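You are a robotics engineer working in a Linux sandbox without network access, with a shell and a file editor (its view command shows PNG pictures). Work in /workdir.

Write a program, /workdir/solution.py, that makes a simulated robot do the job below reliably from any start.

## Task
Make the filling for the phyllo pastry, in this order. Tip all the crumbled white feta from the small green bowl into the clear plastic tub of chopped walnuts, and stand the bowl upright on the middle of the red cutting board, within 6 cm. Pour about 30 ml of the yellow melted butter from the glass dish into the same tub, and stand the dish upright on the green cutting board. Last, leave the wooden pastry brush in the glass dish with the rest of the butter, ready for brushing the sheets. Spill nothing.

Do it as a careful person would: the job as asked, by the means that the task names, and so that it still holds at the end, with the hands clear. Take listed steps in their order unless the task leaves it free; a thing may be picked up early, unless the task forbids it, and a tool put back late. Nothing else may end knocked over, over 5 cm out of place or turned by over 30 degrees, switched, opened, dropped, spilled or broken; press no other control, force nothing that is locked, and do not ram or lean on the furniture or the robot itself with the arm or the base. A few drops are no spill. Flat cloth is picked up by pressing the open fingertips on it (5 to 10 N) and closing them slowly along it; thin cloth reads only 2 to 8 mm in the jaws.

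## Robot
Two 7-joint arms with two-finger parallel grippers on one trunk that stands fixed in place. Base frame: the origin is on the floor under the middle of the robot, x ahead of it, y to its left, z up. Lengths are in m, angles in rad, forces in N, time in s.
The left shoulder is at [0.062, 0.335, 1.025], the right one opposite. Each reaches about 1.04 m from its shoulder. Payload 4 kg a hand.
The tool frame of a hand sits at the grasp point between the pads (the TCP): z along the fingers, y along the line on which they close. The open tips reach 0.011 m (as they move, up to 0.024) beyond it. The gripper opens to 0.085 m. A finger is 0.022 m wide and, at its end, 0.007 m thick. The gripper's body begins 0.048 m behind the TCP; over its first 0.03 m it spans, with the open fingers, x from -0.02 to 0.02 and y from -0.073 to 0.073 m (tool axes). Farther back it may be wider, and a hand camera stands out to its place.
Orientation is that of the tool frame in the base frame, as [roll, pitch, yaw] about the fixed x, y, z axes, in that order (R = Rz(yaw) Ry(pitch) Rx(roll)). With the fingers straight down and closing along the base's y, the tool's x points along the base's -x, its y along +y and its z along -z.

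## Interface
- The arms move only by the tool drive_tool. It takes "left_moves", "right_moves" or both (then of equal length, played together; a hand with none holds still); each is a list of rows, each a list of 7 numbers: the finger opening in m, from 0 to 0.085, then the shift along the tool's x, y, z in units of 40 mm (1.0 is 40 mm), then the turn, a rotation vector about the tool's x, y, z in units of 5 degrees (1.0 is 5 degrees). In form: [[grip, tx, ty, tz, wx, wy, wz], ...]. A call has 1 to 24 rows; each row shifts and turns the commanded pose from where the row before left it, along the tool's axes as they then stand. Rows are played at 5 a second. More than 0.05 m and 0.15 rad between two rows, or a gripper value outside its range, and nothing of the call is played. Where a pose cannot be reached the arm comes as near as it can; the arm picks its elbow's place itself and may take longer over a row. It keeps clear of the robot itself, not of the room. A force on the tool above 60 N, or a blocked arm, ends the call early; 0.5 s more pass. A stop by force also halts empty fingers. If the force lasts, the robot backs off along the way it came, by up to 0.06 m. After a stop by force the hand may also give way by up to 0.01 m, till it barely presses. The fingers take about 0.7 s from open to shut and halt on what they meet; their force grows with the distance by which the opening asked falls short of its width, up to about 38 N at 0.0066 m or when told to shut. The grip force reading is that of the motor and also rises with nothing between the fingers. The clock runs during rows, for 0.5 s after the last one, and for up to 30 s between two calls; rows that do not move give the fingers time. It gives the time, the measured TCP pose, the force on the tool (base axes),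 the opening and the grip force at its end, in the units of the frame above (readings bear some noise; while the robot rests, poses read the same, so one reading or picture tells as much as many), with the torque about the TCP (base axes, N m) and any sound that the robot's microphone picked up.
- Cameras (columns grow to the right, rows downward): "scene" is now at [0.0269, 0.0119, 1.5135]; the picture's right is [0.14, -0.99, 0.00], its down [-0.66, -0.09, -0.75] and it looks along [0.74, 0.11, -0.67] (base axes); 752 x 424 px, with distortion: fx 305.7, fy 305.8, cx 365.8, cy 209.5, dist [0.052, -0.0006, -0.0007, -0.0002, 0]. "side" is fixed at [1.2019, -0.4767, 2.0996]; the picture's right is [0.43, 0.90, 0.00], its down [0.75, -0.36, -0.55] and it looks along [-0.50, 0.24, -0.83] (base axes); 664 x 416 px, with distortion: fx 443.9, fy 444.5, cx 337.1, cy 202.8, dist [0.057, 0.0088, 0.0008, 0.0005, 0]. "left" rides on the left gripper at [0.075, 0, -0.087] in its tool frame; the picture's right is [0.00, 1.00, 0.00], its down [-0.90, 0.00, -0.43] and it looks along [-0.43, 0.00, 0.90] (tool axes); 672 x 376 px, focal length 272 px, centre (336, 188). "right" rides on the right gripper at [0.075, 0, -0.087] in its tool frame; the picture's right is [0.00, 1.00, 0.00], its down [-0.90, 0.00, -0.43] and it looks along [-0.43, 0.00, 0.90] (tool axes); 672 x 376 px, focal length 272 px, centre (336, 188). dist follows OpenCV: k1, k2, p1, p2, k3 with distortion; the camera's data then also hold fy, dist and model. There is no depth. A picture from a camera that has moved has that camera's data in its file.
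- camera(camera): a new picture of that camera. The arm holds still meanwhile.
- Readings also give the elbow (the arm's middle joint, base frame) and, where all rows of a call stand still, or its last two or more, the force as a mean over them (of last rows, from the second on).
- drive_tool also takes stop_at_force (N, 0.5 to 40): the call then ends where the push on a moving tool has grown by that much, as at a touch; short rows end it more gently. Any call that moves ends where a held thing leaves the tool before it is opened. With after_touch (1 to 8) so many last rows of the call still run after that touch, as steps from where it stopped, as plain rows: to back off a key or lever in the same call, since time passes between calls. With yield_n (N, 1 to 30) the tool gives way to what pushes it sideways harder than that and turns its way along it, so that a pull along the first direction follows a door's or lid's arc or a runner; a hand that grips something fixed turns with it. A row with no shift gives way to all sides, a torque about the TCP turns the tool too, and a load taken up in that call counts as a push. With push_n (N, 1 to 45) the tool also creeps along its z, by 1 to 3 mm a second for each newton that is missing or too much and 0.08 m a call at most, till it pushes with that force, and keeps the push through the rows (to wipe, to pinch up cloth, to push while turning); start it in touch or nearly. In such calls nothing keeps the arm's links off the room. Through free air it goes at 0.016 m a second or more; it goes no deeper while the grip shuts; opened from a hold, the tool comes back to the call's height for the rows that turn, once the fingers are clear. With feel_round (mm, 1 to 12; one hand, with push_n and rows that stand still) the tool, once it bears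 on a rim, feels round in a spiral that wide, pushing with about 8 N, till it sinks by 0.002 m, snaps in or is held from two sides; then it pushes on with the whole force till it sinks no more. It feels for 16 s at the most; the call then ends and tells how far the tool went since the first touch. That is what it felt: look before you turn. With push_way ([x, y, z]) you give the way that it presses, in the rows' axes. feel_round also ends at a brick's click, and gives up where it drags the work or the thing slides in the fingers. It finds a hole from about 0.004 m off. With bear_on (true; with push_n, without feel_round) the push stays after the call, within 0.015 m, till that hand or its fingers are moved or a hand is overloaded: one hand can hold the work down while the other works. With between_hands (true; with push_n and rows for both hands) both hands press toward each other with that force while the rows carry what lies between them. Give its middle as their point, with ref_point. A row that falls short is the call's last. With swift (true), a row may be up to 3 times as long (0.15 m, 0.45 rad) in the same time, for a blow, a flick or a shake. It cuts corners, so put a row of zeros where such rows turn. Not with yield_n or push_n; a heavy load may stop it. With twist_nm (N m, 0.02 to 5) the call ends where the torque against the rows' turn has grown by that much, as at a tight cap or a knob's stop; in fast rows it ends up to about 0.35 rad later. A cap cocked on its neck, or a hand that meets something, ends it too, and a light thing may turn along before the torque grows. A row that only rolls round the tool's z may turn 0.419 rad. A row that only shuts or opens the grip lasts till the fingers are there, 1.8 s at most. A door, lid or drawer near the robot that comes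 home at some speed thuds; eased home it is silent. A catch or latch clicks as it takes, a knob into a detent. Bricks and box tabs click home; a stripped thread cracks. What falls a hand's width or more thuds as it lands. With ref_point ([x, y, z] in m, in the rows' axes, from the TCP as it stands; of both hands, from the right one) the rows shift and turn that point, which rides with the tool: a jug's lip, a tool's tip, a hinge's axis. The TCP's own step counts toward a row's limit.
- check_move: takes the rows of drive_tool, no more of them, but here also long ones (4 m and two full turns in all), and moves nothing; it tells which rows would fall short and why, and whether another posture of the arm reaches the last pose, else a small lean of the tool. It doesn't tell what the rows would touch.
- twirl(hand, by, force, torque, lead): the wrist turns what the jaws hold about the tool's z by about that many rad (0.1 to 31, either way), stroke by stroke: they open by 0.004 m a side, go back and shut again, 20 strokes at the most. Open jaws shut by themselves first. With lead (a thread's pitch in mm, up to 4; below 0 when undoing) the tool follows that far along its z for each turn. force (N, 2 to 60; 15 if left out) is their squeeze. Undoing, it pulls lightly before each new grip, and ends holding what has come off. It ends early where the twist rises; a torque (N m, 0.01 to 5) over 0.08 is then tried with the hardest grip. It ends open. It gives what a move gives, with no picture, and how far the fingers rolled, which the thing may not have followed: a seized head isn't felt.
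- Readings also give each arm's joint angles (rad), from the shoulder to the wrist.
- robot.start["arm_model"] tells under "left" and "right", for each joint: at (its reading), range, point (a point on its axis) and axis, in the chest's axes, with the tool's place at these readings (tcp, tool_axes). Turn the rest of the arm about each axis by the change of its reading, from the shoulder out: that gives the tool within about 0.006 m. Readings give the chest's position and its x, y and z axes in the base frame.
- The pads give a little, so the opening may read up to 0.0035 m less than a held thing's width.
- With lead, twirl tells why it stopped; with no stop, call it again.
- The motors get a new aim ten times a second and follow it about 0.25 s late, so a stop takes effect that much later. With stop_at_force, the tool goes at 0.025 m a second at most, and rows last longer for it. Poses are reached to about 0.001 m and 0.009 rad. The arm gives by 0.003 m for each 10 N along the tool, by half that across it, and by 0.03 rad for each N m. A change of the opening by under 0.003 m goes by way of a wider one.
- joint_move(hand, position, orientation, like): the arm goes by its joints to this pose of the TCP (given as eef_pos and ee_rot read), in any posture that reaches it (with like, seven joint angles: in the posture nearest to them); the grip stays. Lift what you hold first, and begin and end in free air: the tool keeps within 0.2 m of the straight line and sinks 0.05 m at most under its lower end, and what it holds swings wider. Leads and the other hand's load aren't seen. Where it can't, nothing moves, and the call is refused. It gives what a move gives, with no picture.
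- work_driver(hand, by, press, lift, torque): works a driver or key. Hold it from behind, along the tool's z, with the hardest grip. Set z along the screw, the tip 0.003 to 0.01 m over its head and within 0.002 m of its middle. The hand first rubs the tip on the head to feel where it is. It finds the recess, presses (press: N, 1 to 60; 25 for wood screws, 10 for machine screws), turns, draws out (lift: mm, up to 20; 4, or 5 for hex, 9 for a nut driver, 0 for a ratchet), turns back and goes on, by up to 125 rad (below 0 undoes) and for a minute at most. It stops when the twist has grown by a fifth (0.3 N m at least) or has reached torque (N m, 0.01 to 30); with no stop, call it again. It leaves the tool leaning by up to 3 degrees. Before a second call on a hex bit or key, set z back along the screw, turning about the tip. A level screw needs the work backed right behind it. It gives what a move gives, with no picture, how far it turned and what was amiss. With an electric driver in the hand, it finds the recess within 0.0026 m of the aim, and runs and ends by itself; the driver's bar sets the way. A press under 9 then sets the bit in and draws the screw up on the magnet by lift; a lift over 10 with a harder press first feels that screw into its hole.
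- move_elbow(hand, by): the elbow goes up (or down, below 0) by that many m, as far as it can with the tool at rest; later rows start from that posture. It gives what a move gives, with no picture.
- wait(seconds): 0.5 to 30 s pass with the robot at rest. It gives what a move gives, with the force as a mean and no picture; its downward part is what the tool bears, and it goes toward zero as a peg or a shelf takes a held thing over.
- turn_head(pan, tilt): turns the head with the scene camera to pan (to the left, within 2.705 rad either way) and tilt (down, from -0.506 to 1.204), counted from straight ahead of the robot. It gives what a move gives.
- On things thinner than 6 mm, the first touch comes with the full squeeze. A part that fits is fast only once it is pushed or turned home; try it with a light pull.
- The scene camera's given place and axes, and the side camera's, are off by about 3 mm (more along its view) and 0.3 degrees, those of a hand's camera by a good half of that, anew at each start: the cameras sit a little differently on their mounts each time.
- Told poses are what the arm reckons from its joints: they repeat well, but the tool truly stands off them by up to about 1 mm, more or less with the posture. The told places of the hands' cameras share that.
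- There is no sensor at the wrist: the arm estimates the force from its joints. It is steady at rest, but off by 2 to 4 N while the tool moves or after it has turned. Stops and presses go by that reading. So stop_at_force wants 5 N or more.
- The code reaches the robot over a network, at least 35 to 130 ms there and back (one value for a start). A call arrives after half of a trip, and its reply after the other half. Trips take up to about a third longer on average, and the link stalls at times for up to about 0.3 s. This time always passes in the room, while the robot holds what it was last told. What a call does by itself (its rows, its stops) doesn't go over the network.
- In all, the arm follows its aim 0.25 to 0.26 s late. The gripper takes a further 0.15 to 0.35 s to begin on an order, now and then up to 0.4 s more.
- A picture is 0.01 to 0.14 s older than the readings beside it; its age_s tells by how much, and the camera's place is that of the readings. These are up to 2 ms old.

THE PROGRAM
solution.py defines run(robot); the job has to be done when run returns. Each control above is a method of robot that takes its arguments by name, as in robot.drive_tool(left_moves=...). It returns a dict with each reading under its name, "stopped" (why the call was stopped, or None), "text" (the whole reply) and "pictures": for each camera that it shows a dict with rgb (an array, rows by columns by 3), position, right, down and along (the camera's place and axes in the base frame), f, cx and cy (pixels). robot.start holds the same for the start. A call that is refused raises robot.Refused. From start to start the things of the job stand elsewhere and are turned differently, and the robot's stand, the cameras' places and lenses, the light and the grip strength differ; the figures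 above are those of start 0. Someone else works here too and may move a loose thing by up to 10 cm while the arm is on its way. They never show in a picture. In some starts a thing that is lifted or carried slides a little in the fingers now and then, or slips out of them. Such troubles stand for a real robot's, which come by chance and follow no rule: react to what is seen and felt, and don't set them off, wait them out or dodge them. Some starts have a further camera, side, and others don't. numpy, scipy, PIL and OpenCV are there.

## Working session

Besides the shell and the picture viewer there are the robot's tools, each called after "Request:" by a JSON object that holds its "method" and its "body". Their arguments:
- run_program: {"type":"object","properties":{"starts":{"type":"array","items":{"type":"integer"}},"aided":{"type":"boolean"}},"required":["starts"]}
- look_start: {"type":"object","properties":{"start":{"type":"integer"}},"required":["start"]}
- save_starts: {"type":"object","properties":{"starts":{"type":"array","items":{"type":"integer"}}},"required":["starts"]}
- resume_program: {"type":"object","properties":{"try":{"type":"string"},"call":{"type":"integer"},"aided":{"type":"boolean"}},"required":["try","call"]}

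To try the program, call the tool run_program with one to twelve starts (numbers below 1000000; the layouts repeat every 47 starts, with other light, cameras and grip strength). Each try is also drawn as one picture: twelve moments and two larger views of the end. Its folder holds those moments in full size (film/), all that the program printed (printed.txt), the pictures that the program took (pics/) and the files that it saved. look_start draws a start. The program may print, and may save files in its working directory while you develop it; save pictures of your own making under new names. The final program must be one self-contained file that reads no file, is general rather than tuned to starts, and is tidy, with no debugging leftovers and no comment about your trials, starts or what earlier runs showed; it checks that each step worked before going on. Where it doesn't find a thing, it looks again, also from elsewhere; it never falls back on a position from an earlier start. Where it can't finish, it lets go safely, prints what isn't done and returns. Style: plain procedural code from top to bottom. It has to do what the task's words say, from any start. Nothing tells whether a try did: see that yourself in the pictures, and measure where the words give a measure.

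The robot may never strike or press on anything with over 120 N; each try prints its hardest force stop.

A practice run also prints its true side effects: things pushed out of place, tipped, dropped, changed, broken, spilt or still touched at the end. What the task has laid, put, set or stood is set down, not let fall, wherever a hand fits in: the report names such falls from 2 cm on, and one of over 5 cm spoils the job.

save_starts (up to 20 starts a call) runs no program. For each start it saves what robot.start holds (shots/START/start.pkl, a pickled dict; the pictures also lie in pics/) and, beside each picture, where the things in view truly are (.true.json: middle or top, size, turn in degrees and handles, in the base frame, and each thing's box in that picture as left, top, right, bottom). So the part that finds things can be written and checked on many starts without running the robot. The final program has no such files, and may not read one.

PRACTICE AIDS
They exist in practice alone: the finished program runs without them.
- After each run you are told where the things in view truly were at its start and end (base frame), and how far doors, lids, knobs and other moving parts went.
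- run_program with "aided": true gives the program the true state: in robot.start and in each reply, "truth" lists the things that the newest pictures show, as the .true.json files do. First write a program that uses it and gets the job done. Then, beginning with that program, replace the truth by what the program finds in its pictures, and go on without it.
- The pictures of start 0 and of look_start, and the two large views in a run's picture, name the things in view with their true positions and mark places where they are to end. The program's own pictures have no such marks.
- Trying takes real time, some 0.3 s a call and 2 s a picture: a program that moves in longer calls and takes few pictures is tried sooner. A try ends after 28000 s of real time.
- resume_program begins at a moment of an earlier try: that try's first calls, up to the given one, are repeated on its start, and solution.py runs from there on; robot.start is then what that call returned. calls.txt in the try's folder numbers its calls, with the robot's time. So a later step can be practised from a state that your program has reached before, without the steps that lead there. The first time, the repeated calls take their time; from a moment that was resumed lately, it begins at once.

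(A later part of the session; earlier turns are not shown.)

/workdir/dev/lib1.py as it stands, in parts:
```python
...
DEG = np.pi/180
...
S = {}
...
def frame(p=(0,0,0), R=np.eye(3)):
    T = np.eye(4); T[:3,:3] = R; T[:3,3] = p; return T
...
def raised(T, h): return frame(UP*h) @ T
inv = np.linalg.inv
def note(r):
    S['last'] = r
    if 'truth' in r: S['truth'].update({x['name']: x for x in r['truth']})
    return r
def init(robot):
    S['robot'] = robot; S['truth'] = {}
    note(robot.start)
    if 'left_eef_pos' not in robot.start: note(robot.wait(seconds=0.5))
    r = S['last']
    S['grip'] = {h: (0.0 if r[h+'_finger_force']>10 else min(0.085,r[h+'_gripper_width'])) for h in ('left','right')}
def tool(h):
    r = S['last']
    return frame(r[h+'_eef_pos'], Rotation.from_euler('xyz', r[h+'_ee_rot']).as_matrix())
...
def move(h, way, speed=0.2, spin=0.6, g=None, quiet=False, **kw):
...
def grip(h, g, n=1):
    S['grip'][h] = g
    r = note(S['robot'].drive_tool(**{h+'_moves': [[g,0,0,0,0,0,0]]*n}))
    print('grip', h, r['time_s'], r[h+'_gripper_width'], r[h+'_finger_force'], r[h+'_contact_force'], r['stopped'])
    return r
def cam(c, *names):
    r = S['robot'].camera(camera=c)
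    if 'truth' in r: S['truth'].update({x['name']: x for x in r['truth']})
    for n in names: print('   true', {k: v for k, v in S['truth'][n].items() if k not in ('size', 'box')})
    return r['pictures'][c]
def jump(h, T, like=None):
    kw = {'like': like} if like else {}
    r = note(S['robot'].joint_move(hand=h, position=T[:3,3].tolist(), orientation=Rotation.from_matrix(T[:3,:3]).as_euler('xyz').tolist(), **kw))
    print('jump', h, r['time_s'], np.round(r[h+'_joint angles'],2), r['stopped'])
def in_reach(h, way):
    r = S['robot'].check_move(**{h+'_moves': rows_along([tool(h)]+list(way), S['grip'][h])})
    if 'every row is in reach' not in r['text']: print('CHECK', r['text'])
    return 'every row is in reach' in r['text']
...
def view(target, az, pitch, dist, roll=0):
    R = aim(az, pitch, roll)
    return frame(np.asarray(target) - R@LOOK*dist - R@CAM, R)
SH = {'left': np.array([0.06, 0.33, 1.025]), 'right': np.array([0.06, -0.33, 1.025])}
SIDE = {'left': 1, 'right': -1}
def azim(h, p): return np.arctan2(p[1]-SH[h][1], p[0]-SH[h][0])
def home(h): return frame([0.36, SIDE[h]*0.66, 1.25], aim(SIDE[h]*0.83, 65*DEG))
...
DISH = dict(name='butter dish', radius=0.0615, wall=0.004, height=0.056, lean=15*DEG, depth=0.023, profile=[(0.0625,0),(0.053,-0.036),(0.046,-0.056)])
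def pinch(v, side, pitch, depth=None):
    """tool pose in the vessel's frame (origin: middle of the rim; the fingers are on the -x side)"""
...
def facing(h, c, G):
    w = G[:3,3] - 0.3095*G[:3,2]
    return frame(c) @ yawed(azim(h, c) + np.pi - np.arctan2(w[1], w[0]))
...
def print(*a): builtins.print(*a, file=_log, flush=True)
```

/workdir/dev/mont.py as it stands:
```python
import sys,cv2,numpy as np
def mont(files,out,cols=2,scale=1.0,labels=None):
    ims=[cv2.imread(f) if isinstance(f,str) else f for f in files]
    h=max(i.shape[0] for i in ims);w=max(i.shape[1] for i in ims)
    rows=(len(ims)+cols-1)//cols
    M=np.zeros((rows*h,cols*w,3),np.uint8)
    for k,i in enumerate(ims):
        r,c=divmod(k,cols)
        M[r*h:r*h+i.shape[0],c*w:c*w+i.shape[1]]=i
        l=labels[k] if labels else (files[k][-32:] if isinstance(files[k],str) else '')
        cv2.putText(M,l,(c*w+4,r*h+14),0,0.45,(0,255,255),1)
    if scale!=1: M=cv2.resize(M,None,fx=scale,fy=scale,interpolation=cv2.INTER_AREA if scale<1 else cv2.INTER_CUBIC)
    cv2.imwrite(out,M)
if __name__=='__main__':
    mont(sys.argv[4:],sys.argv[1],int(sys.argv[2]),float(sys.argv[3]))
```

```bash
cd /workdir; ls runs/007_start0/pics | grep png | tr '\n' ' '; cat runs/007_start0/log.txt | sed "s/'name': 'butter dish', //; s/'//g"
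```

```text
000_left.png 000_right.png 000_scene.png 000_side.png 010_left.png 012_left.png 014_left.png 017_left.png 019_left.png 021_left.png 025_left.png 026_right.png 031_left.png 032_right.png 036_left.png 037_right.png 040_left.png 041_right.png 045_left.png 046_right.png 050_left.png 051_right.png 054_left.png 055_right.png 059_left.png 060_right.png 063_left.png 064_right.png 067_left.png 068_right.png 072_left.png 073_right.png 077_left.png 078_right.png 081_left.png 083_left.png 085_left.png 088_left.png jump left 8.0 [-0.42  0.02  0.44  1.29 -0.02  1.4   0.03] None
jump right 15.4 [-0.51  0.02  0.34  1.27 -0.01  1.41  0.02] None
go right t 20.5 [0.5408, -0.1063, 1.1391] err 2.7 0.44 q [ 0.1  0.4  0.4  2.  -1.6  1.5  2.3] F [1.0, 1.1, 0.5] w 0.0852
go left t 26.0 [0.8904, 0.0423, 1.0857] err 3.0 0.16 q [ 0.3  0.8 -0.1  1.1  0.5  0.1 -0.4] F [0.7, -1.7, -3.0] w 0.0256
   true {centre: [0.994, 0.004, 0.968], yaw: 171.0, tilt: 0, foot_top_z: [0.94, 0.996]}
go left t 28.1 [0.9647, 0.0704, 1.0304] err 0.5 0.15 q [ 0.4  1.   0.1  0.7  0.3  0.4 -0.8] F [0.5, -2.6, -2.1] w 0.026
   true {centre: [0.994, 0.004, 0.968], yaw: 171.0, tilt: 0, foot_top_z: [0.94, 0.996]}
go left t 30.5 [0.9892, 0.0611, 0.9947] err 0.2 0.09 q [ 0.4  1.2  0.1  0.5  0.3  0.4 -0.7] F [0.6, -2.0, -2.6] w 0.0256
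   true {centre: [0.994, 0.004, 0.968], yaw: 171.0, tilt: 0, foot_top_z: [0.94, 0.996]}
grip left 31.8 0.0088 37.6 [0.4, -1.4, -1.4] None
   true {centre: [0.994, 0.003, 0.968], yaw: 172.0, tilt: 0, foot_top_z: [0.94, 0.997]}
go left t 33.5 [0.9894, 0.0616, 1.0128] err 1.9 0.50 q [ 0.3  1.2  0.1  0.5  0.3  0.5 -0.7] F [1.1, -2.0, -5.2] w 0.0076
   true {centre: [0.995, 0.008, 0.977], yaw: 171.0, tilt: 9, foot_top_z: [0.94, 1.015]}
go left t 36.0 [0.9424, 0.0779, 1.102] err 2.6 0.43 q [ 0.4  0.9  0.1  0.7  0.3  0.5 -0.7] F [1.0, -1.6, -7.3] w 0.006
   true {centre: [0.948, 0.026, 1.06], yaw: 173.0, tilt: 13, foot_top_z: [1.019, 1.101]}
EXTRA {stopped in row 8 (left hand): the held thing left the tool; the commanded pose is now the measured one}
STOPPED stopped in row 8 (left hand): the held thing left the tool; the commanded pose is now the measured one
go left t 38.4 [0.8081, 0.1132, 1.1104] err 132.7 31.46 q [-0.4  0.8 -1.   1.3  0.3  0.3  0.1] F [0.9, 0.1, -1.9] w 0.0
   true {centre: [0.918, 0.094, 0.971], yaw: 171.0, tilt: 5, foot_top_z: [0.937, 1.005]}
go left t 47.9 [0.6785, 0.1392, 1.1194] err 1.1 0.09 q [-0.6  0.8 -1.4  1.3  0.4  0.8  0.6] F [0.6, -1.7, -2.6] w 0.0
   true {centre: [0.918, 0.094, 0.971], yaw: 171.0, tilt: 5, foot_top_z: [0.937, 1.005]}
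go left t 52.8 [0.6742, 0.1341, 1.1296] err 1.3 0.50 q [-0.6  0.7 -1.3  1.3  0.4  0.9  0.6] F [1.4, -2.1, -2.1] w 0.0
   true {centre: [0.918, 0.094, 0.971], yaw: 171.0, tilt: 5, foot_top_z: [0.937, 1.005]}
go left t 57.1 [0.6733, 0.1294, 1.1329] err 0.4 0.23 q [-0.6  0.7 -1.3  1.3  0.5  0.9  0.6] F [1.0, -1.2, -2.1] w 0.0
   true {centre: [0.918, 0.094, 0.971], yaw: 171.0, tilt: 5, foot_top_z: [0.937, 1.005]}
go left t 61.0 [0.6725, 0.1276, 1.134] err 0.7 0.28 q [-0.5  0.7 -1.3  1.3  0.5  0.9  0.6] F [0.5, -1.4, -2.7] w 0.0
   true {centre: [0.918, 0.094, 0.971], yaw: 171.0, tilt: 5, foot_top_z: [0.937, 1.005]}
go left t 64.9 [0.6713, 0.1261, 1.1369] err 0.6 0.41 q [-0.5  0.7 -1.3  1.3  0.5  0.9  0.6] F [0.9, -2.7, -2.0] w 0.0
   true {centre: [0.918, 0.094, 0.971], yaw: 171.0, tilt: 5, foot_top_z: [0.937, 1.005]}
go left t 68.9 [0.67, 0.1234, 1.1373] err 0.8 0.46 q [-0.5  0.7 -1.2  1.3  0.5  0.9  0.6] F [0.6, -0.9, -0.8] w 0.0
   true {centre: [0.918, 0.094, 0.971], yaw: 171.0, tilt: 5, foot_top_z: [0.937, 1.005]}
go left t 73.0 [0.6697, 0.1218, 1.1393] err 0.5 0.44 q [-0.5  0.6 -1.2  1.3  0.6  0.9  0.5] F [0.5, -0.9, -2.2] w 0.0
   true {centre: [0.918, 0.094, 0.971], yaw: 171.0, tilt: 5, foot_top_z: [0.937, 1.005]}
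   true {centre: [0.918, 0.094, 0.971], yaw: 171.0, tilt: 5, foot_top_z: [0.937, 1.005]}
go left t 88.6 [0.6746, 0.1336, 1.1287] err 0.6 0.42 q [-0.6  0.7 -1.3  1.3  0.4  0.8  0.6] F [0.1, -1.5, -2.0] w 0.0
   true {centre: [0.918, 0.094, 0.971], yaw: 171.0, tilt: 5, foot_top_z: [0.937, 1.005]}
go left t 93.0 [0.6782, 0.1388, 1.12] err 0.5 0.32 q [-0.6  0.8 -1.4  1.3  0.4  0.8  0.6] F [0.6, -1.5, -2.3] w 0.0
   true {centre: [0.918, 0.094, 0.971], yaw: 171.0, tilt: 5, foot_top_z: [0.937, 1.005]}
go left t 98.3 [0.6804, 0.1442, 1.0908] err 0.3 0.22 q [-0.7  1.1 -1.5  1.3  0.2  0.8  0.7] F [-1.3, -1.4, -3.0] w 0.0
   true {centre: [0.918, 0.094, 0.971], yaw: 171.0, tilt: 5, foot_top_z: [0.937, 1.005]}
go left t 105.2 [0.7235, 0.4641, 1.0202] err 0.4 0.24 q [-0.1  0.5 -0.   1.9 -0.5 -0.4  0.1] F [1.9, -1.0, -1.9] w 0.0
   true {centre: [0.918, 0.094, 0.971], yaw: 171.0, tilt: 5, foot_top_z: [0.937, 1.005]}
go left t 108.1 [0.7239, 0.4641, 1.0053] err 0.9 0.24 q [-0.2  0.5 -0.   1.9 -0.5 -0.4  0.1] F [-1.8, -0.1, 2.2] w 0.0
   true {centre: [0.918, 0.094, 0.971], yaw: 171.0, tilt: 5, foot_top_z: [0.937, 1.005]}
time_s: 108.1
left_eef_pos: [0.7239, 0.4641, 1.0053]
left_ee_rot: [2.643, -0.993, 0.892]
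left_contact_force: [-1.8, -0.1, 2.2]
left_ft_torque: [0.09, 0.15, -0.08]
left_gripper_width: 0.0
left_finger_force: 30.7
left_joint angles: [-0.152, 0.508, -0.035, 1.927, -0.473, -0.396, 0.059]
left_elbow: [0.2
grip left 109.6 0.026 0.1 [-1.4, -0.4, 1.8] None
   true {centre: [0.918, 0.094, 0.971], yaw: 171.0, tilt: 5, foot_top_z: [0.937, 1.005]}
go left t 112.2 [0.7239, 0.463, 1.1114] err 1.5 0.39 q [ 0.2  0.4  0.5  1.8 -0.7 -0.   0.3] F [-1.1, -0.4, 0.2] w 0.026
   true {centre: [0.918, 0.094, 0.971], yaw: 171.0, tilt: 5, foot_top_z: [0.937, 1.005]}
```

```bash
cd /workdir && P=runs/007_start0/pics; python3 dev/mont.py dev/m1.png 2 1 $P/0{14,17,19,21}_left.png
```

```text
(no output)
```

View /workdir/dev/m1.png

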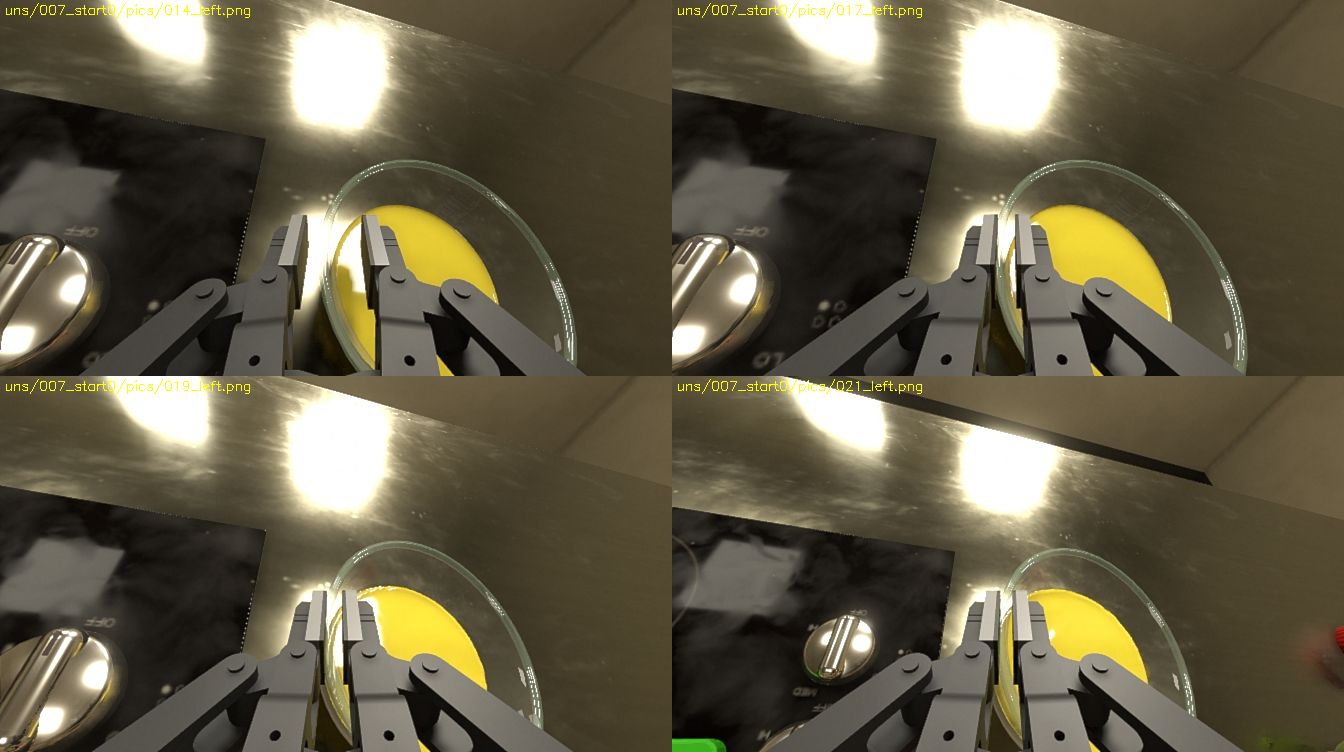

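```bash
cd /workdir && cat > dev/e4.py <<'E'
def tr(n):
    t = S['truth'][n]; r = S['last']
    print('    t', r['time_s'], t['centre'], 'yaw', t['yaw'], 'tilt', t['tilt'], t['foot_top_z'], 'w', r['left_gripper_width'], r['left_contact_force'])
def run(robot):
    init(robot)
    T = S['truth']
    rim = lambda n: np.array([*T[n]['centre'][:2], 0.996])
    h = 'left'; v = DISH; n = v['name']
    jump(h, home(h), [0,0.3,0,1.2,0,1.3,0])
    side = 1
    for pitch, depth in ((60, 0.033), (45, 0.033), (30, 0.033), (20, 0.03), (30, 0.023)):
        print('=====', pitch, depth)
        c = rim(n)
        G = pinch(v, side, pitch*DEG, depth)
        g = facing(h, c, G) @ G
        pre = g @ frame([0.025,0,-0.05])
        if not in_reach(h, [pre, g]): continue
        move(h, [pre], g=0.026, quiet=True)
        move(h, [g], speed=0.05, quiet=True)
        grip(h, 0); cam(h); tr(n)
        move(h, [raised(g, 0.035)], speed=0.05, quiet=True); tr(n); cam(h); tr(n)
        for k in range(2):
            move(h, [frame([-0.03,0,0.035]) @ g], speed=0.1, quiet=True)
            move(h, [raised(g, 0.035)], speed=0.1, quiet=True)
            note(robot.wait(seconds=3)); cam(h); tr(n)
        move(h, [raised(g, 0.003)], speed=0.02, quiet=True)
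        grip(h, 0.026)
        move(h, [pre], quiet=True); cam(h); tr(n)
E
cat dev/lib1.py dev/e4.py > solution.py
```

```text
(no output)
```

Request:
{"method": "run_program", "body": {"starts": [3], "aided": true}}

```text
start 3: the program ran to its end; ended at 149 s after 96 calls; force stops 0; side effects: none; picture: runs/008_start3/film.png
truly, at the start (base frame, m): pinch bowl middle [0.822, -0.243, 0.968], turned -1.0 degrees; deli tub middle [0.452, 0.204, 0.982], turned 90.0 degrees; red cutting board top [0.474, -0.089, 0.952], turned 82.0 degrees; butter dish middle [0.8, 0.027, 0.968], turned -180.0 degrees; green cutting board top [0.603, 0.565, 0.956], turned 90.0 degrees; pastry brush middle [0.445, -0.053, 0.957], turned -153.0 degrees; rear right hob knob middle [0.529, 0.333, 0.956], turned to 0.0 degrees (shut 0.0, open 240.0); serving spoon middle [0.588, -0.384, 0.95], turned -17.0 degrees; cutting board middle [0.474, -0.069, 0.946], turned 82.0 degrees
truly, at the end (base frame, m): pinch bowl middle [0.822, -0.243, 0.968], turned -1.0 degrees; deli tub middle [0.452, 0.204, 0.982], turned 90.0 degrees; red cutting board top [0.474, -0.089, 0.952], turned 82.0 degrees; butter dish middle [0.801, 0.027, 0.968], turned 179.0 degrees; green cutting board top [0.603, 0.565, 0.956], turned 90.0 degrees; pastry brush middle [0.445, -0.053, 0.957], turned -153.0 degrees; front left hob knob middle [0.745, 0.333, 0.956], turned to 0.0 degrees (shut 0.0, open 240.0); front right hob knob middle [0.824, 0.332, 0.956], turned to 0.0 degrees (shut 0.0, open 240.0); rear left hob knob middle [0.614, 0.334, 0.956], turned to 0.0 degrees (shut 0.0, open 240.0); rear right hob knob middle [0.529, 0.333, 0.956], turned to 0.0 degrees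 (shut 0.0, open 240.0); cutting board middle [0.474, -0.069, 0.946], turned 82.0 degrees; serving spoon middle [0.588, -0.384, 0.95], turned -17.0 degrees
truly, parts that move: rear right hob knob turns from 0 (shut) to 240 (open) degrees: 0 at the start, 0 to 0 on the way, 0 at the end; front left hob knob turns from 0 (shut) to 240 (open) degrees: 0 at the start, 0 to 0 on the way, 0 at the end; front right hob knob turns from 0 (shut) to 240 (open) degrees: 0 at the start, 0 to 0 on the way, 0 at the end; rear left hob knob turns from 0 (shut) to 240 (open) degrees: 0 at the start, 0 to 0 on the way, 0 at the end
```

```bash
cd /workdir; ls runs/008_start3/pics | grep png | tr '\n' ' '; cat runs/008_start3/log.txt
```

```text
000_left.png 000_right.png 000_scene.png 000_side.png 008_left.png 011_left.png 016_left.png 021_left.png 026_left.png 032_left.png 034_left.png 039_left.png 045_left.png 050_left.png 056_left.png 058_left.png 063_left.png 069_left.png 074_left.png 080_left.png 082_left.png 087_left.png 092_left.png 097_left.png 103_left.png 105_left.png 110_left.png 114_left.png 119_left.png jump left 8.2 [-0.26  0.02  0.6   1.28 -0.02  1.41  0.03] None
===== 60 0.033
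grip left 17.0 0.0084 22.1 [2.8, -1.0, 6.3] None
    t 17.0 [0.802, 0.027, 0.968] yaw -178.0 tilt 1 [0.94, 0.997] w 0.0084 [2.8, -1.0, 6.3]
    t 19.0 [0.802, 0.027, 0.998] yaw -177.0 tilt 3 [0.967, 1.03] w 0.0084 [1.8, -0.2, 0.2]
    t 19.0 [0.802, 0.027, 0.998] yaw -177.0 tilt 3 [0.967, 1.029] w 0.0084 [1.8, -0.2, 0.2]
    t 25.9 [0.802, 0.028, 1.0] yaw -178.0 tilt 2 [0.97, 1.03] w 0.0084 [1.4, -0.8, -0.2]
    t 32.7 [0.801, 0.028, 1.0] yaw -178.0 tilt 2 [0.97, 1.03] w 0.0084 [0.6, 0.3, 1.4]
grip left 36.9 0.0259 0.1 [1.9, -0.1, 4.4] None
    t 38.5 [0.802, 0.027, 0.968] yaw -178.0 tilt 0 [0.94, 0.996] w 0.0259 [1.6, 0.7, 2.7]
===== 45 0.033
grip left 44.0 0.0089 21.7 [0.5, -0.9, 2.5] None
    t 44.0 [0.802, 0.028, 0.968] yaw -177.0 tilt 0 [0.94, 0.996] w 0.0089 [0.5, -0.9, 2.5]
    t 46.0 [0.802, 0.028, 1.001] yaw -177.0 tilt 2 [0.971, 1.031] w 0.0084 [1.8, 0.0, 0.3]
    t 46.0 [0.803, 0.028, 1.002] yaw -177.0 tilt 2 [0.972, 1.032] w 0.0084 [1.8, 0.0, 0.3]
    t 52.9 [0.803, 0.028, 1.002] yaw -177.0 tilt 1 [0.973, 1.032] w 0.0084 [1.5, -0.7, 0.1]
    t 59.7 [0.802, 0.028, 1.002] yaw -177.0 tilt 1 [0.973, 1.032] w 0.0084 [1.3, -1.0, -0.4]
grip left 63.9 0.0259 0.1 [1.6, -0.9, 4.5] None
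    t 65.5 [0.802, 0.028, 0.968] yaw -177.0 tilt 0 [0.94, 0.996] w 0.0259 [0.3, 0.0, 2.1]
===== 30 0.033
grip left 71.2 0.012 22.0 [1.3, -0.6, 6.6] None
    t 71.2 [0.799, 0.026, 0.97] yaw 177.0 tilt 4 [0.937, 1.004] w 0.012 [1.3, -0.6, 6.6]
    t 73.3 [0.799, 0.031, 0.992] yaw 178.0 tilt 4 [0.958, 1.025] w 0.0113 [0.9, -0.3, -0.5]
    t 73.3 [0.799, 0.031, 0.992] yaw 178.0 tilt 4 [0.958, 1.025] w 0.0113 [0.9, -0.3, -0.5]
    t 80.1 [0.8, 0.029, 0.997] yaw 178.0 tilt 3 [0.964, 1.029] w 0.0113 [1.8, 0.0, 0.2]
    t 87.0 [0.799, 0.03, 0.997] yaw 178.0 tilt 4 [0.965, 1.03] w 0.0113 [1.0, -0.9, -0.7]
grip left 92.3 0.0257 0.2 [1.3, -2.5, 2.6] None
    t 93.9 [0.801, 0.028, 0.968] yaw 179.0 tilt 0 [0.94, 0.996] w 0.0257 [1.5, 0.1, 1.5]
===== 20 0.03
grip left 99.2 0.0108 22.0 [1.6, -2.1, 7.3] None
    t 99.2 [0.811, 0.019, 0.98] yaw 176.0 tilt 21 [0.923, 1.038] w 0.0108 [1.6, -2.1, 7.3]
    t 101.2 [0.81, 0.03, 0.98] yaw 170.0 tilt 15 [0.93, 1.029] w 0.0072 [0.0, -0.4, -0.7]
    t 101.2 [0.81, 0.03, 0.98] yaw 170.0 tilt 15 [0.93, 1.029] w 0.0072 [0.0, -0.4, -0.7]
    t 108.0 [0.811, 0.028, 0.985] yaw 170.0 tilt 15 [0.936, 1.035] w 0.0072 [0.5, 0.4, -0.4]
    t 114.8 [0.81, 0.028, 0.986] yaw 170.0 tilt 15 [0.936, 1.035] w 0.0072 [1.7, 0.8, 0.4]
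grip left 119.9 0.0257 0.1 [1.0, -0.1, 3.3] None
    t 121.5 [0.801, 0.028, 0.968] yaw 179.0 tilt 0 [0.94, 0.996] w 0.0257 [1.2, -1.0, 0.8]
===== 30 0.023
grip left 126.8 0.0089 21.8 [1.1, -0.7, 3.8] None
    t 126.8 [0.8, 0.029, 0.968] yaw 179.0 tilt 0 [0.94, 0.996] w 0.0089 [1.1, -0.7, 3.8]
    t 128.8 [0.801, 0.03, 0.998] yaw 179.0 tilt 5 [0.964, 1.032] w 0.0079 [1.9, -0.6, -0.3]
    t 128.8 [0.801, 0.03, 0.998] yaw 179.0 tilt 5 [0.964, 1.032] w 0.0079 [1.9, -0.6, -0.3]
    t 135.8 [0.801, 0.03, 0.998] yaw 179.0 tilt 4 [0.965, 1.031] w 0.0079 [2.4, -0.6, 0.1]
    t 142.6 [0.801, 0.03, 0.998] yaw 179.0 tilt 5 [0.965, 1.032] w 0.0079 [1.0, -1.6, 0.0]
grip left 147.7 0.0264 0.0 [1.8, -0.1, 4.0] None
    t 149.3 [0.801, 0.027, 0.968] yaw 179.0 tilt 0 [0.94, 0.996] w 0.0264 [1.3, -1.3, 1.8]
```

```bash
cd /workdir && cat > dev/e4.py <<'E'
def tr(h, n):
    t = S['truth'][n]; r = S['last']
    print('    t', r['time_s'], 'in tool', np.round((inv(tool(h)) @ [*t['centre'],1])[:3]*1000), 'tilt', t['tilt'], t['foot_top_z'], 'w', r[h+'_gripper_width'], 'Fz', r[h+'_contact_force'][2])
def run(robot):
    init(robot)
    T = S['truth']
    rim = lambda n: np.array([*T[n]['centre'][:2], 0.996])
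    v = DISH; n = v['name']
    h = min(SH, key=lambda h: np.linalg.norm(rim(n)-SH[h]))
    side = SIDE[h]
    jump(h, view(rim(n), azim(h, rim(n)), 25*DEG, 0.27), [0,0.6,0,1.2,0,0.5,0]); cam(h)
    for pitch, depth in ((35, 0.031), (30, 0.028)):
        print('=====', pitch, depth)
        c = rim(n)
        G = pinch(v, side, pitch*DEG, depth)
        g = facing(h, c, G) @ G
        pre = g @ frame([0.02,0,-0.055])
        if not in_reach(h, [pre, g]): continue
        move(h, [pre], g=0.026, quiet=True)
        if np.linalg.norm(rim(n)-c) > 0.003: print('MOVED', c, rim(n)); continue
        move(h, [g], speed=0.08, quiet=True); tr(h, n)
        grip(h, 0); tr(h, n)
        move(h, [frame([-0.01,0,0.035]) @ g], speed=0.05, quiet=True); tr(h, n)
        for k in range(2):
            move(h, [frame([-0.08,0,0.04]) @ g], speed=0.15, quiet=True); tr(h, n)
            move(h, [frame([-0.01,0,0.035]) @ g], speed=0.15, quiet=True)
        move(h, [raised(g, 0.003)], speed=0.04, quiet=True)
        grip(h, 0.026)
        move(h, [pre], quiet=True)
E
cat dev/lib1.py dev/e4.py > solution.py
```

```text
(no output)
```

Request:
{"method": "run_program", "body": {"starts": [0,2,4,7,11,14], "aided": true}}

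```text
start 0: the program ran to its end; ended at 51 s after 26 calls; force stops 0; side effects: none; picture: runs/009_start0/film.png
truly, at the start (base frame, m): pinch bowl middle [0.881, -0.338, 0.968], turned -135.0 degrees; deli tub middle [0.602, 0.054, 0.982], turned 90.0 degrees; red cutting board top [0.624, -0.239, 0.952], turned 82.0 degrees; butter dish middle [0.994, 0.004, 0.968], turned 171.0 degrees; green cutting board top [0.753, 0.415, 0.956], turned 90.0 degrees; pastry brush middle [0.675, -0.188, 0.957], turned -20.0 degrees
truly, at the end (base frame, m): pinch bowl middle [0.881, -0.338, 0.968], turned -135.0 degrees; deli tub middle [0.602, 0.054, 0.982], turned 90.0 degrees; red cutting board top [0.624, -0.239, 0.952], turned 82.0 degrees; butter dish middle [0.991, 0.003, 0.968], turned 173.0 degrees; green cutting board top [0.753, 0.415, 0.956], turned 90.0 degrees; pastry brush middle [0.675, -0.188, 0.957], turned -20.0 degrees; front right hob knob middle [0.974, 0.182, 0.956], turned to 0.0 degrees (shut 0.0, open 240.0); front left hob knob middle [0.895, 0.183, 0.956], turned to 0.0 degrees (shut 0.0, open 240.0); rear left hob knob middle [0.764, 0.184, 0.956], turned to 0.0 degrees (shut 0.0, open 240.0); rear right hob knob middle [0.679, 0.183, 0.956], turned to 0.0 degrees (shut 0.0, open 240.0); cutting board middle [0.753, 0.427, 0.95], turned 91.0 degrees; cutting board middle [0.624, -0.219, 0.946], turned 82.0 degrees
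truly, parts that move: front left hob knob turns from 0 (shut) to 240 (open) degrees: 0 at the start, 0 to 0 on the way, 0 at the end; front right hob knob turns from 0 (shut) to 240 (open) degrees: 0 at the start, 0 to 0 on the way, 0 at the end; rear left hob knob turns from 0 (shut) to 240 (open) degrees: 0 at the start, 0 to 0 on the way, 0 at the end; rear right hob knob turns from 0 (shut) to 240 (open) degrees: 0 at the start, 0 to 0 on the way, 0 at the end

start 2: the program ran to its end; ended at 51 s after 26 calls; force stops 0; side effects: none; picture: runs/009_start2/film.png
truly, at the start (base frame, m): pinch bowl middle [0.919, -0.352, 0.968], turned 38.0 degrees; deli tub middle [0.547, 0.16, 0.982], turned -156.0 degrees; red cutting board top [0.674, -0.239, 0.952], turned 82.0 degrees; butter dish middle [0.965, -0.002, 0.968], turned -46.0 degrees; green cutting board top [0.803, 0.415, 0.956], turned 90.0 degrees; pastry brush middle [0.663, -0.217, 0.957], turned 175.0 degrees
truly, at the end (base frame, m): pinch bowl middle [0.919, -0.352, 0.968], turned 38.0 degrees; deli tub middle [0.547, 0.16, 0.982], turned -156.0 degrees; red cutting board top [0.674, -0.239, 0.952], turned 82.0 degrees; butter dish middle [0.963, -0.004, 0.968], turned -49.0 degrees; green cutting board top [0.803, 0.415, 0.956], turned 90.0 degrees; pastry brush middle [0.663, -0.217, 0.957], turned 175.0 degrees; front left hob knob middle [0.945, 0.183, 0.956], turned to 0.0 degrees (shut 0.0, open 240.0); front right hob knob middle [1.024, 0.182, 0.956], turned to 0.0 degrees (shut 0.0, open 240.0); rear left hob knob middle [0.814, 0.184, 0.956], turned to 0.0 degrees (shut 0.0, open 240.0); cutting board middle [0.674, -0.219, 0.946], turned 82.0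 degrees; rear right hob knob middle [0.729, 0.183, 0.956], turned to 0.0 degrees (shut 0.0, open 240.0)
truly, parts that move: rear left hob knob turns from 0 (shut) to 240 (open) degrees: 0 at the start, 0 to 0 on the way, 0 at the end; front left hob knob turns from 0 (shut) to 240 (open) degrees: 0 at the start, 0 to 0 on the way, 0 at the end; rear right hob knob turns from 0 (shut) to 240 (open) degrees: 0 at the start, 0 to 0 on the way, 0 at the end; front right hob knob turns from 0 (shut) to 240 (open) degrees: 0 at the start, 0 to 0 on the way, 0 at the end

start 4: the program ran to its end; ended at 49 s after 26 calls; force stops 0; side effects: none; picture: runs/009_start4/film.png
truly, at the start (base frame, m): pinch bowl middle [0.895, -0.296, 0.968], turned 74.0 degrees; deli tub middle [0.502, 0.054, 0.982], turned 90.0 degrees; red cutting board top [0.524, -0.239, 0.952], turned 82.0 degrees; butter dish middle [0.927, 0.014, 0.968], turned -69.0 degrees; green cutting board top [0.653, 0.415, 0.956], turned 90.0 degrees; pastry brush middle [0.526, -0.191, 0.957], turned 121.0 degrees; cutting board middle [0.524, -0.219, 0.946], turned 82.0 degrees; rear right hob knob middle [0.579, 0.183, 0.956], turned to 0.0 degrees (shut 0.0, open 240.0); rear left hob knob middle [0.664, 0.184, 0.956], turned to 0.0 degrees (shut 0.0, open 240.0)
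truly, at the end (base frame, m): pinch bowl middle [0.895, -0.296, 0.968], turned 74.0 degrees; deli tub middle [0.502, 0.054, 0.982], turned 90.0 degrees; red cutting board top [0.524, -0.239, 0.952], turned 82.0 degrees; butter dish middle [0.922, 0.015, 0.968], turned -73.0 degrees; green cutting board top [0.653, 0.415, 0.956], turned 90.0 degrees; pastry brush middle [0.526, -0.191, 0.957], turned 121.0 degrees; front right hob knob middle [0.874, 0.182, 0.956], turned to 0.0 degrees (shut 0.0, open 240.0); front left hob knob middle [0.795, 0.183, 0.956], turned to 0.0 degrees (shut 0.0, open 240.0); rear left hob knob middle [0.664, 0.184, 0.956], turned to 0.0 degrees (shut 0.0, open 240.0); rear right hob knob middle [0.579, 0.183, 0.956], turned to 0.0 degrees (shut 0.0, open 240.0); cutting board middle [0.524, -0.219, 0.946], turned 82.0 degrees; cutting board middle [0.653, 0.427, 0.95], turned 91.0 degrees
truly, parts that move: rear right hob knob turns from 0 (shut) to 240 (open) degrees: 0 at the start, 0 to 0 on the way, 0 at the end; rear left hob knob turns from 0 (shut) to 240 (open) degrees: 0 at the start, 0 to 0 on the way, 0 at the end; front left hob knob turns from 0 (shut) to 240 (open) degrees: 0 at the start, 0 to 0 on the way, 0 at the end; front right hob knob turns from 0 (shut) to 240 (open) degrees: 0 at the start, 0 to 0 on the way, 0 at the end

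start 7: the program ran to its end; ended at 47 s after 26 calls; force stops 0; side effects: none; picture: runs/009_start7/film.png
truly, at the start (base frame, m): pinch bowl middle [0.898, -0.244, 0.968], turned 100.0 degrees; deli tub middle [0.46, 0.128, 0.982], turned 71.0 degrees; red cutting board top [0.574, -0.239, 0.952], turned 82.0 degrees; butter dish middle [0.92, -0.046, 0.968], turned -33.0 degrees; green cutting board top [0.703, 0.415, 0.956], turned 90.0 degrees; pastry brush middle [0.636, -0.137, 0.957], turned -49.0 degrees; rear right hob knob middle [0.629, 0.183, 0.956], turned to 0.0 degrees (shut 0.0, open 240.0)
truly, at the end (base frame, m): pinch bowl middle [0.898, -0.244, 0.968], turned 100.0 degrees; deli tub middle [0.46, 0.128, 0.982], turned 71.0 degrees; red cutting board top [0.574, -0.239, 0.952], turned 82.0 degrees; butter dish middle [0.915, -0.043, 0.968], turned -27.0 degrees; green cutting board top [0.703, 0.415, 0.956], turned 90.0 degrees; pastry brush middle [0.636, -0.137, 0.957], turned -49.0 degrees; front left hob knob middle [0.845, 0.183, 0.956], turned to 0.0 degrees (shut 0.0, open 240.0); front right hob knob middle [0.924, 0.182, 0.956], turned to 0.0 degrees (shut 0.0, open 240.0); cutting board middle [0.574, -0.219, 0.946], turned 82.0 degrees; rear left hob knob middle [0.714, 0.184, 0.956], turned to 0.0 degrees (shut 0.0, open 240.0); rear right hob knob middle [0.629, 0.183, 0.956], turned to 0.0 degrees (shut 0.0, open 240.0); ramekin middle [0.98, -0.52, 0.963], turned 90.0 degrees
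truly, parts that move: rear right hob knob turns from 0 (shut) to 240 (open) degrees: 0 at the start, 0 to 0 on the way, 0 at the end; front left hob knob turns from 0 (shut) to 240 (open) degrees: 0 at the start, 0 to 0 on the way, 0 at the end; rear left hob knob turns from 0 (shut) to 240 (open) degrees: 0 at the start, 0 to 0 on the way, 0 at the end; front right hob knob turns from 0 (shut) to 240 (open) degrees: 0 at the start, 0 to 0 on the way, 0 at the end

start 11: the program ran to its end; ended at 49 s after 26 calls; force stops 0; side effects: none; picture: runs/009_start11/film.png
truly, at the start (base frame, m): pinch bowl middle [0.897, -0.321, 0.968], turned -162.0 degrees; deli tub middle [0.508, 0.118, 0.982], turned 164.0 degrees; red cutting board top [0.624, -0.239, 0.952], turned 82.0 degrees; butter dish middle [0.978, -0.116, 0.968], turned 168.0 degrees; green cutting board top [0.753, 0.415, 0.956], turned 90.0 degrees; pastry brush middle [0.528, -0.234, 0.957], turned 93.0 degrees; cutting board middle [0.624, -0.219, 0.946], turned 82.0 degrees
truly, at the end (base frame, m): pinch bowl middle [0.897, -0.321, 0.968], turned -162.0 degrees; deli tub middle [0.508, 0.118, 0.982], turned 164.0 degrees; red cutting board top [0.624, -0.239, 0.952], turned 82.0 degrees; butter dish middle [0.975, -0.123, 0.968], turned 170.0 degrees; green cutting board top [0.753, 0.415, 0.956], turned 90.0 degrees; pastry brush middle [0.528, -0.234, 0.957], turned 93.0 degrees; cutting board middle [0.624, -0.219, 0.946], turned 82.0 degrees; ramekin middle [1.03, -0.52, 0.963], turned 90.0 degrees; front left hob knob middle [0.895, 0.184, 0.956], turned to 0.0 degrees (shut 0.0, open 240.0); front right hob knob middle [0.974, 0.182, 0.956], turned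 to 0.0 degrees (shut 0.0, open 240.0); rear left hob knob middle [0.764, 0.184, 0.956], turned to 0.0 degrees (shut 0.0, open 240.0); serving spoon middle [0.738, -0.534, 0.95], turned -17.0 degrees; rear right hob knob middle [0.679, 0.183, 0.956], turned to 0.0 degrees (shut 0.0, open 240.0)
truly, parts that move: front left hob knob turns from 0 (shut) to 240 (open) degrees: 0 at the start, 0 to 0 on the way, 0 at the end; rear left hob knob turns from 0 (shut) to 240 (open) degrees: 0 at the start, 0 to 0 on the way, 0 at the end; front right hob knob turns from 0 (shut) to 240 (open) degrees: 0 at the start, 0 to 0 on the way, 0 at the end; rear right hob knob turns from 0 (shut) to 240 (open) degrees: 0 at the start, 0 to 0 on the way, 0 at the end

start 14: the program ran to its end; ended at 46 s after 26 calls; force stops 0; side effects: none; picture: runs/009_start14/film.png
truly, at the start (base frame, m): pinch bowl middle [0.944, -0.323, 0.968], turned 33.0 degrees; deli tub middle [0.514, 0.126, 0.982], turned -69.0 degrees; red cutting board top [0.624, -0.239, 0.952], turned 82.0 degrees; butter dish middle [0.944, -0.048, 0.968], turned 66.0 degrees; green cutting board top [0.753, 0.415, 0.956], turned 90.0 degrees; pastry brush middle [0.587, -0.295, 0.957], turned -20.0 degrees; rear right hob knob middle [0.679, 0.183, 0.956], turned to 0.0 degrees (shut 0.0, open 240.0); cutting board middle [0.753, 0.427, 0.95], turned 91.0 degrees
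truly, at the end (base frame, m): pinch bowl middle [0.944, -0.323, 0.968], turned 33.0 degrees; deli tub middle [0.514, 0.126, 0.982], turned -69.0 degrees; red cutting board top [0.624, -0.239, 0.952], turned 82.0 degrees; butter dish middle [0.937, -0.05, 0.968], turned 75.0 degrees; green cutting board top [0.753, 0.415, 0.956], turned 90.0 degrees; pastry brush middle [0.587, -0.295, 0.957], turned -20.0 degrees; cutting board middle [0.624, -0.219, 0.946], turned 82.0 degrees; front left hob knob middle [0.895, 0.183, 0.956], turned to 0.0 degrees (shut 0.0, open 240.0); front right hob knob middle [0.974, 0.182, 0.956], turned to 0.0 degrees (shut 0.0, open 240.0); rear left hob knob middle [0.764, 0.184, 0.956], turned to 0.0 degrees (shut 0.0, open 240.0); rear right hob knob middle [0.679, 0.183, 0.956], turned to 0.0 degrees (shut 0.0, open 240.0); cutting board middle [0.753, 0.427, 0.95], turned 91.0 degrees; ramekin middle [1.03, -0.52, 0.963], turned 90.0 degrees
truly, parts that move: rear right hob knob turns from 0 (shut) to 240 (open) degrees: 0 at the start, 0 to 0 on the way, 0 at the end; rear left hob knob turns from 0 (shut) to 240 (open) degrees: 0 at the start, 0 to 0 on the way, 0 at the end; front left hob knob turns from 0 (shut) to 240 (open) degrees: 0 at the start, 0 to 0 on the way, 0 at the end; front right hob knob turns from 0 (shut) to 240 (open) degrees: 0 at the start, 0 to 0 on the way, 0 at the end
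```

```bash
cd /workdir; for d in runs/009* runs/01[0-4]*; do echo $d; grep -v "0\.02[56].* None" $d/log.txt; done
```

```text
runs/009_start0
jump left 8.9 [ 0.31  0.75 -0.06  1.15  0.29  0.11 -0.26] None
===== 35 0.031
    t 13.1 in tool [-25.  49.  23.] tilt 0 [0.94, 0.996] w 0.026 Fz -2.4
grip left 14.3 0.0108 38.1 [0.3, -2.1, 1.2] None
    t 14.3 in tool [-28.  47.  23.] tilt 2 [0.939, 0.999] w 0.0108 Fz 1.2
    t 16.3 in tool [-29.  45.  25.] tilt 5 [0.946, 1.013] w 0.01 Fz -5.1
    t 18.1 in tool [-29.  45.  25.] tilt 4 [0.984, 1.052] w 0.01 Fz -5.5
    t 22.0 in tool [-29.  46.  25.] tilt 4 [0.97, 1.037] w 0.01 Fz -5.0
===== 30 0.028
    t 33.3 in tool [-29.  48.  21.] tilt 0 [0.94, 0.996] w 0.0264 Fz -2.3
grip left 34.7 0.0108 37.8 [0.8, -3.0, 0.0] None
    t 34.7 in tool [-32.  47.  20.] tilt 2 [0.939, 1.0] w 0.0108 Fz 0.0
    t 36.8 in tool [-35.  44.  24.] tilt 7 [0.956, 1.028] w 0.0092 Fz -5.2
    t 38.5 in tool [-35.  44.  24.] tilt 7 [0.964, 1.036] w 0.0092 Fz -3.9
    t 43.0 in tool [-35.  44.  24.] tilt 7 [0.965, 1.037] w 0.0092 Fz -4.9
runs/009_start11
jump right 8.4 [ 0.22  0.64 -0.    1.35 -0.14  0.01  0.14] None
===== 35 0.031
    t 12.4 in tool [-26. -48.  22.] tilt 0 [0.94, 0.996] w 0.0264 Fz -0.3
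grip right 13.6 0.0112 24.8 [-2.3, 3.7, 1.7] None
    t 13.6 in tool [-27. -43.  22.] tilt 0 [0.94, 0.996] w 0.0112 Fz 1.7
    t 15.5 in tool [-27. -43.  22.] tilt 1 [0.968, 1.027] w 0.0108 Fz -3.8
    t 17.6 in tool [-27. -43.  22.] tilt 1 [0.976, 1.035] w 0.0108 Fz -4.5
    t 21.0 in tool [-27. -43.  23.] tilt 1 [0.976, 1.034] w 0.0108 Fz -3.2
===== 30 0.028
    t 32.8 in tool [-30. -48.  22.] tilt 0 [0.94, 0.996] w 0.0264 Fz 1.2
grip right 34.0 0.0108 24.6 [-3.3, 4.5, 1.8] None
    t 34.0 in tool [-31. -43.  20.] tilt 0 [0.94, 0.997] w 0.0108 Fz 1.8
    t 36.7 in tool [-34. -41.  22.] tilt 4 [0.961, 1.027] w 0.01 Fz -3.7
    t 38.4 in tool [-33. -42.  22.] tilt 4 [0.97, 1.036] w 0.01 Fz -3.2
    t 41.9 in tool [-33. -41.  22.] tilt 4 [0.971, 1.036] w 0.01 Fz -5.0
runs/009_start14
jump right 7.3 [ 0.31  0.61  0.    1.42  0.12 -0.03 -0.12] None
===== 35 0.031
    t 11.8 in tool [-25. -49.  22.] tilt 0 [0.94, 0.996] w 0.0256 Fz -4.0
grip right 13.0 0.0112 39.1 [5.5, 3.5, -2.2] None
    t 13.0 in tool [-28. -46.  21.] tilt 1 [0.94, 0.997] w 0.0112 Fz -2.2
    t 15.0 in tool [-28. -46.  21.] tilt 2 [0.968, 1.03] w 0.0112 Fz -8.8
    t 16.7 in tool [-28. -46.  21.] tilt 2 [0.976, 1.038] w 0.0112 Fz -7.2
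    t 20.5 in tool [-27. -46.  21.] tilt 2 [0.977, 1.038] w 0.0112 Fz -8.2
===== 30 0.028
    t 30.8 in tool [-28. -48.  22.] tilt 0 [0.94, 0.996] w 0.0264 Fz -4.1
grip right 32.2 0.0104 39.1 [4.6, 4.2, -2.9] None
    t 32.2 in tool [-32. -46.  19.] tilt 1 [0.939, 0.998] w 0.0104 Fz -2.9
    t 34.3 in tool [-33. -45.  20.] tilt 3 [0.963, 1.028] w 0.0104 Fz -7.3
    t 36.1 in tool [-33. -46.  20.] tilt 2 [0.974, 1.036] w 0.0104 Fz -6.9
    t 39.7 in tool [-33. -45.  20.] tilt 2 [0.973, 1.036] w 0.0104 Fz -7.5
runs/009_start2
jump right 7.3 [ 0.32  0.69 -0.04  1.27  0.42  0.05 -0.4 ] None
===== 35 0.031
    t 11.6 in tool [-25. -48.  23.] tilt 0 [0.94, 0.996] w 0.0265 Fz -2.2
grip right 12.7 0.0107 31.1 [1.5, 0.4, -0.8] None
    t 12.7 in tool [-28. -47.  23.] tilt 1 [0.939, 0.998] w 0.0107 Fz -0.8
    t 14.7 in tool [-29. -44.  25.] tilt 6 [0.957, 1.03] w 0.0095 Fz -6.6
    t 17.2 in tool [-29. -45.  25.] tilt 5 [0.966, 1.037] w 0.0095 Fz -5.8
    t 20.9 in tool [-29. -45.  26.] tilt 6 [0.967, 1.038] w 0.0095 Fz -5.3
===== 30 0.028
    t 32.0 in tool [-30. -49.  21.] tilt 0 [0.94, 0.996] w 0.026 Fz -1.2
grip right 33.2 0.0107 31.1 [-1.5, 0.1, 0.1] None
    t 33.2 in tool [-31. -46.  21.] tilt 1 [0.939, 0.999] w 0.0107 Fz 0.1
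    t 35.2 in tool [-34. -43.  25.] tilt 7 [0.955, 1.029] w 0.0092 Fz -4.9
    t 37.0 in tool [-34. -44.  24.] tilt 6 [0.964, 1.037] w 0.0092 Fz -5.8
    t 42.1 in tool [-34. -44.  23.] tilt 6 [0.964, 1.037] w 0.0092 Fz -4.7
runs/009_start4
jump left 7.9 [ 0.34  0.6  -0.01  1.44 -0.14 -0.04  0.15] None
===== 35 0.031
    t 12.3 in tool [-26.  49.  22.] tilt 0 [0.94, 0.996] w 0.0256 Fz 1.6
grip left 13.6 0.0112 39.8 [0.6, 3.3, 3.3] None
    t 13.6 in tool [-28.  46.  23.] tilt 1 [0.939, 0.998] w 0.0112 Fz 3.3
    t 15.6 in tool [-28.  46.  23.] tilt 3 [0.964, 1.03] w 0.0108 Fz -0.9
    t 17.4 in tool [-28.  45.  23.] tilt 2 [0.974, 1.037] w 0.0108 Fz -1.2
    t 21.1 in tool [-28.  46.  23.] tilt 3 [0.973, 1.036] w 0.0108 Fz -0.2
===== 30 0.028
    t 33.0 in tool [-28.  49.  21.] tilt 0 [0.94, 0.996] w 0.026 Fz 2.7
grip left 34.3 0.0112 40.0 [0.4, 1.8, 3.5] None
    t 34.3 in tool [-32.  46.  19.] tilt 1 [0.939, 0.998] w 0.0112 Fz 3.5
    t 36.3 in tool [-34.  45.  21.] tilt 4 [0.961, 1.03] w 0.0104 Fz -2.0
    t 38.1 in tool [-33.  45.  21.] tilt 4 [0.97, 1.037] w 0.0104 Fz -1.8
    t 42.0 in tool [-33.  45.  21.] tilt 4 [0.97, 1.037] w 0.0104 Fz 0.0
runs/009_start7
jump right 7.4 [ 0.33  0.56  0.01  1.51  0.1  -0.06 -0.1 ] None
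===== 35 0.031
    t 11.4 in tool [-25. -48.  23.] tilt 0 [0.94, 0.996] w 0.0264 Fz -0.7
grip right 12.6 0.0104 24.2 [-0.5, 2.5, -0.4] None
    t 12.6 in tool [-27. -49.  22.] tilt 1 [0.939, 0.998] w 0.0104 Fz -0.4
    t 14.5 in tool [-28. -49.  22.] tilt 2 [0.969, 1.03] w 0.0104 Fz -4.7
    t 16.3 in tool [-28. -49.  22.] tilt 2 [0.975, 1.037] w 0.0104 Fz -3.8
    t 19.9 in tool [-28. -48.  22.] tilt 2 [0.977, 1.038] w 0.0104 Fz -4.2
===== 30 0.028
    t 30.0 in tool [-29. -49.  22.] tilt 0 [0.94, 0.996] w 0.026 Fz -1.3
grip right 31.2 0.0104 24.4 [-0.9, 2.7, 1.7] None
    t 31.2 in tool [-32. -49.  19.] tilt 1 [0.939, 0.998] w 0.0104 Fz 1.7
    t 33.1 in tool [-33. -47.  20.] tilt 4 [0.963, 1.031] w 0.0101 Fz -6.3
    t 34.9 in tool [-33. -48.  21.] tilt 3 [0.971, 1.037] w 0.0101 Fz -5.1
    t 38.4 in tool [-34. -48.  21.] tilt 3 [0.971, 1.037] w 0.0101 Fz -3.0
runs/01[0-4]*grep: runs/01[0-4]*/log.txt: No such file or directory
```

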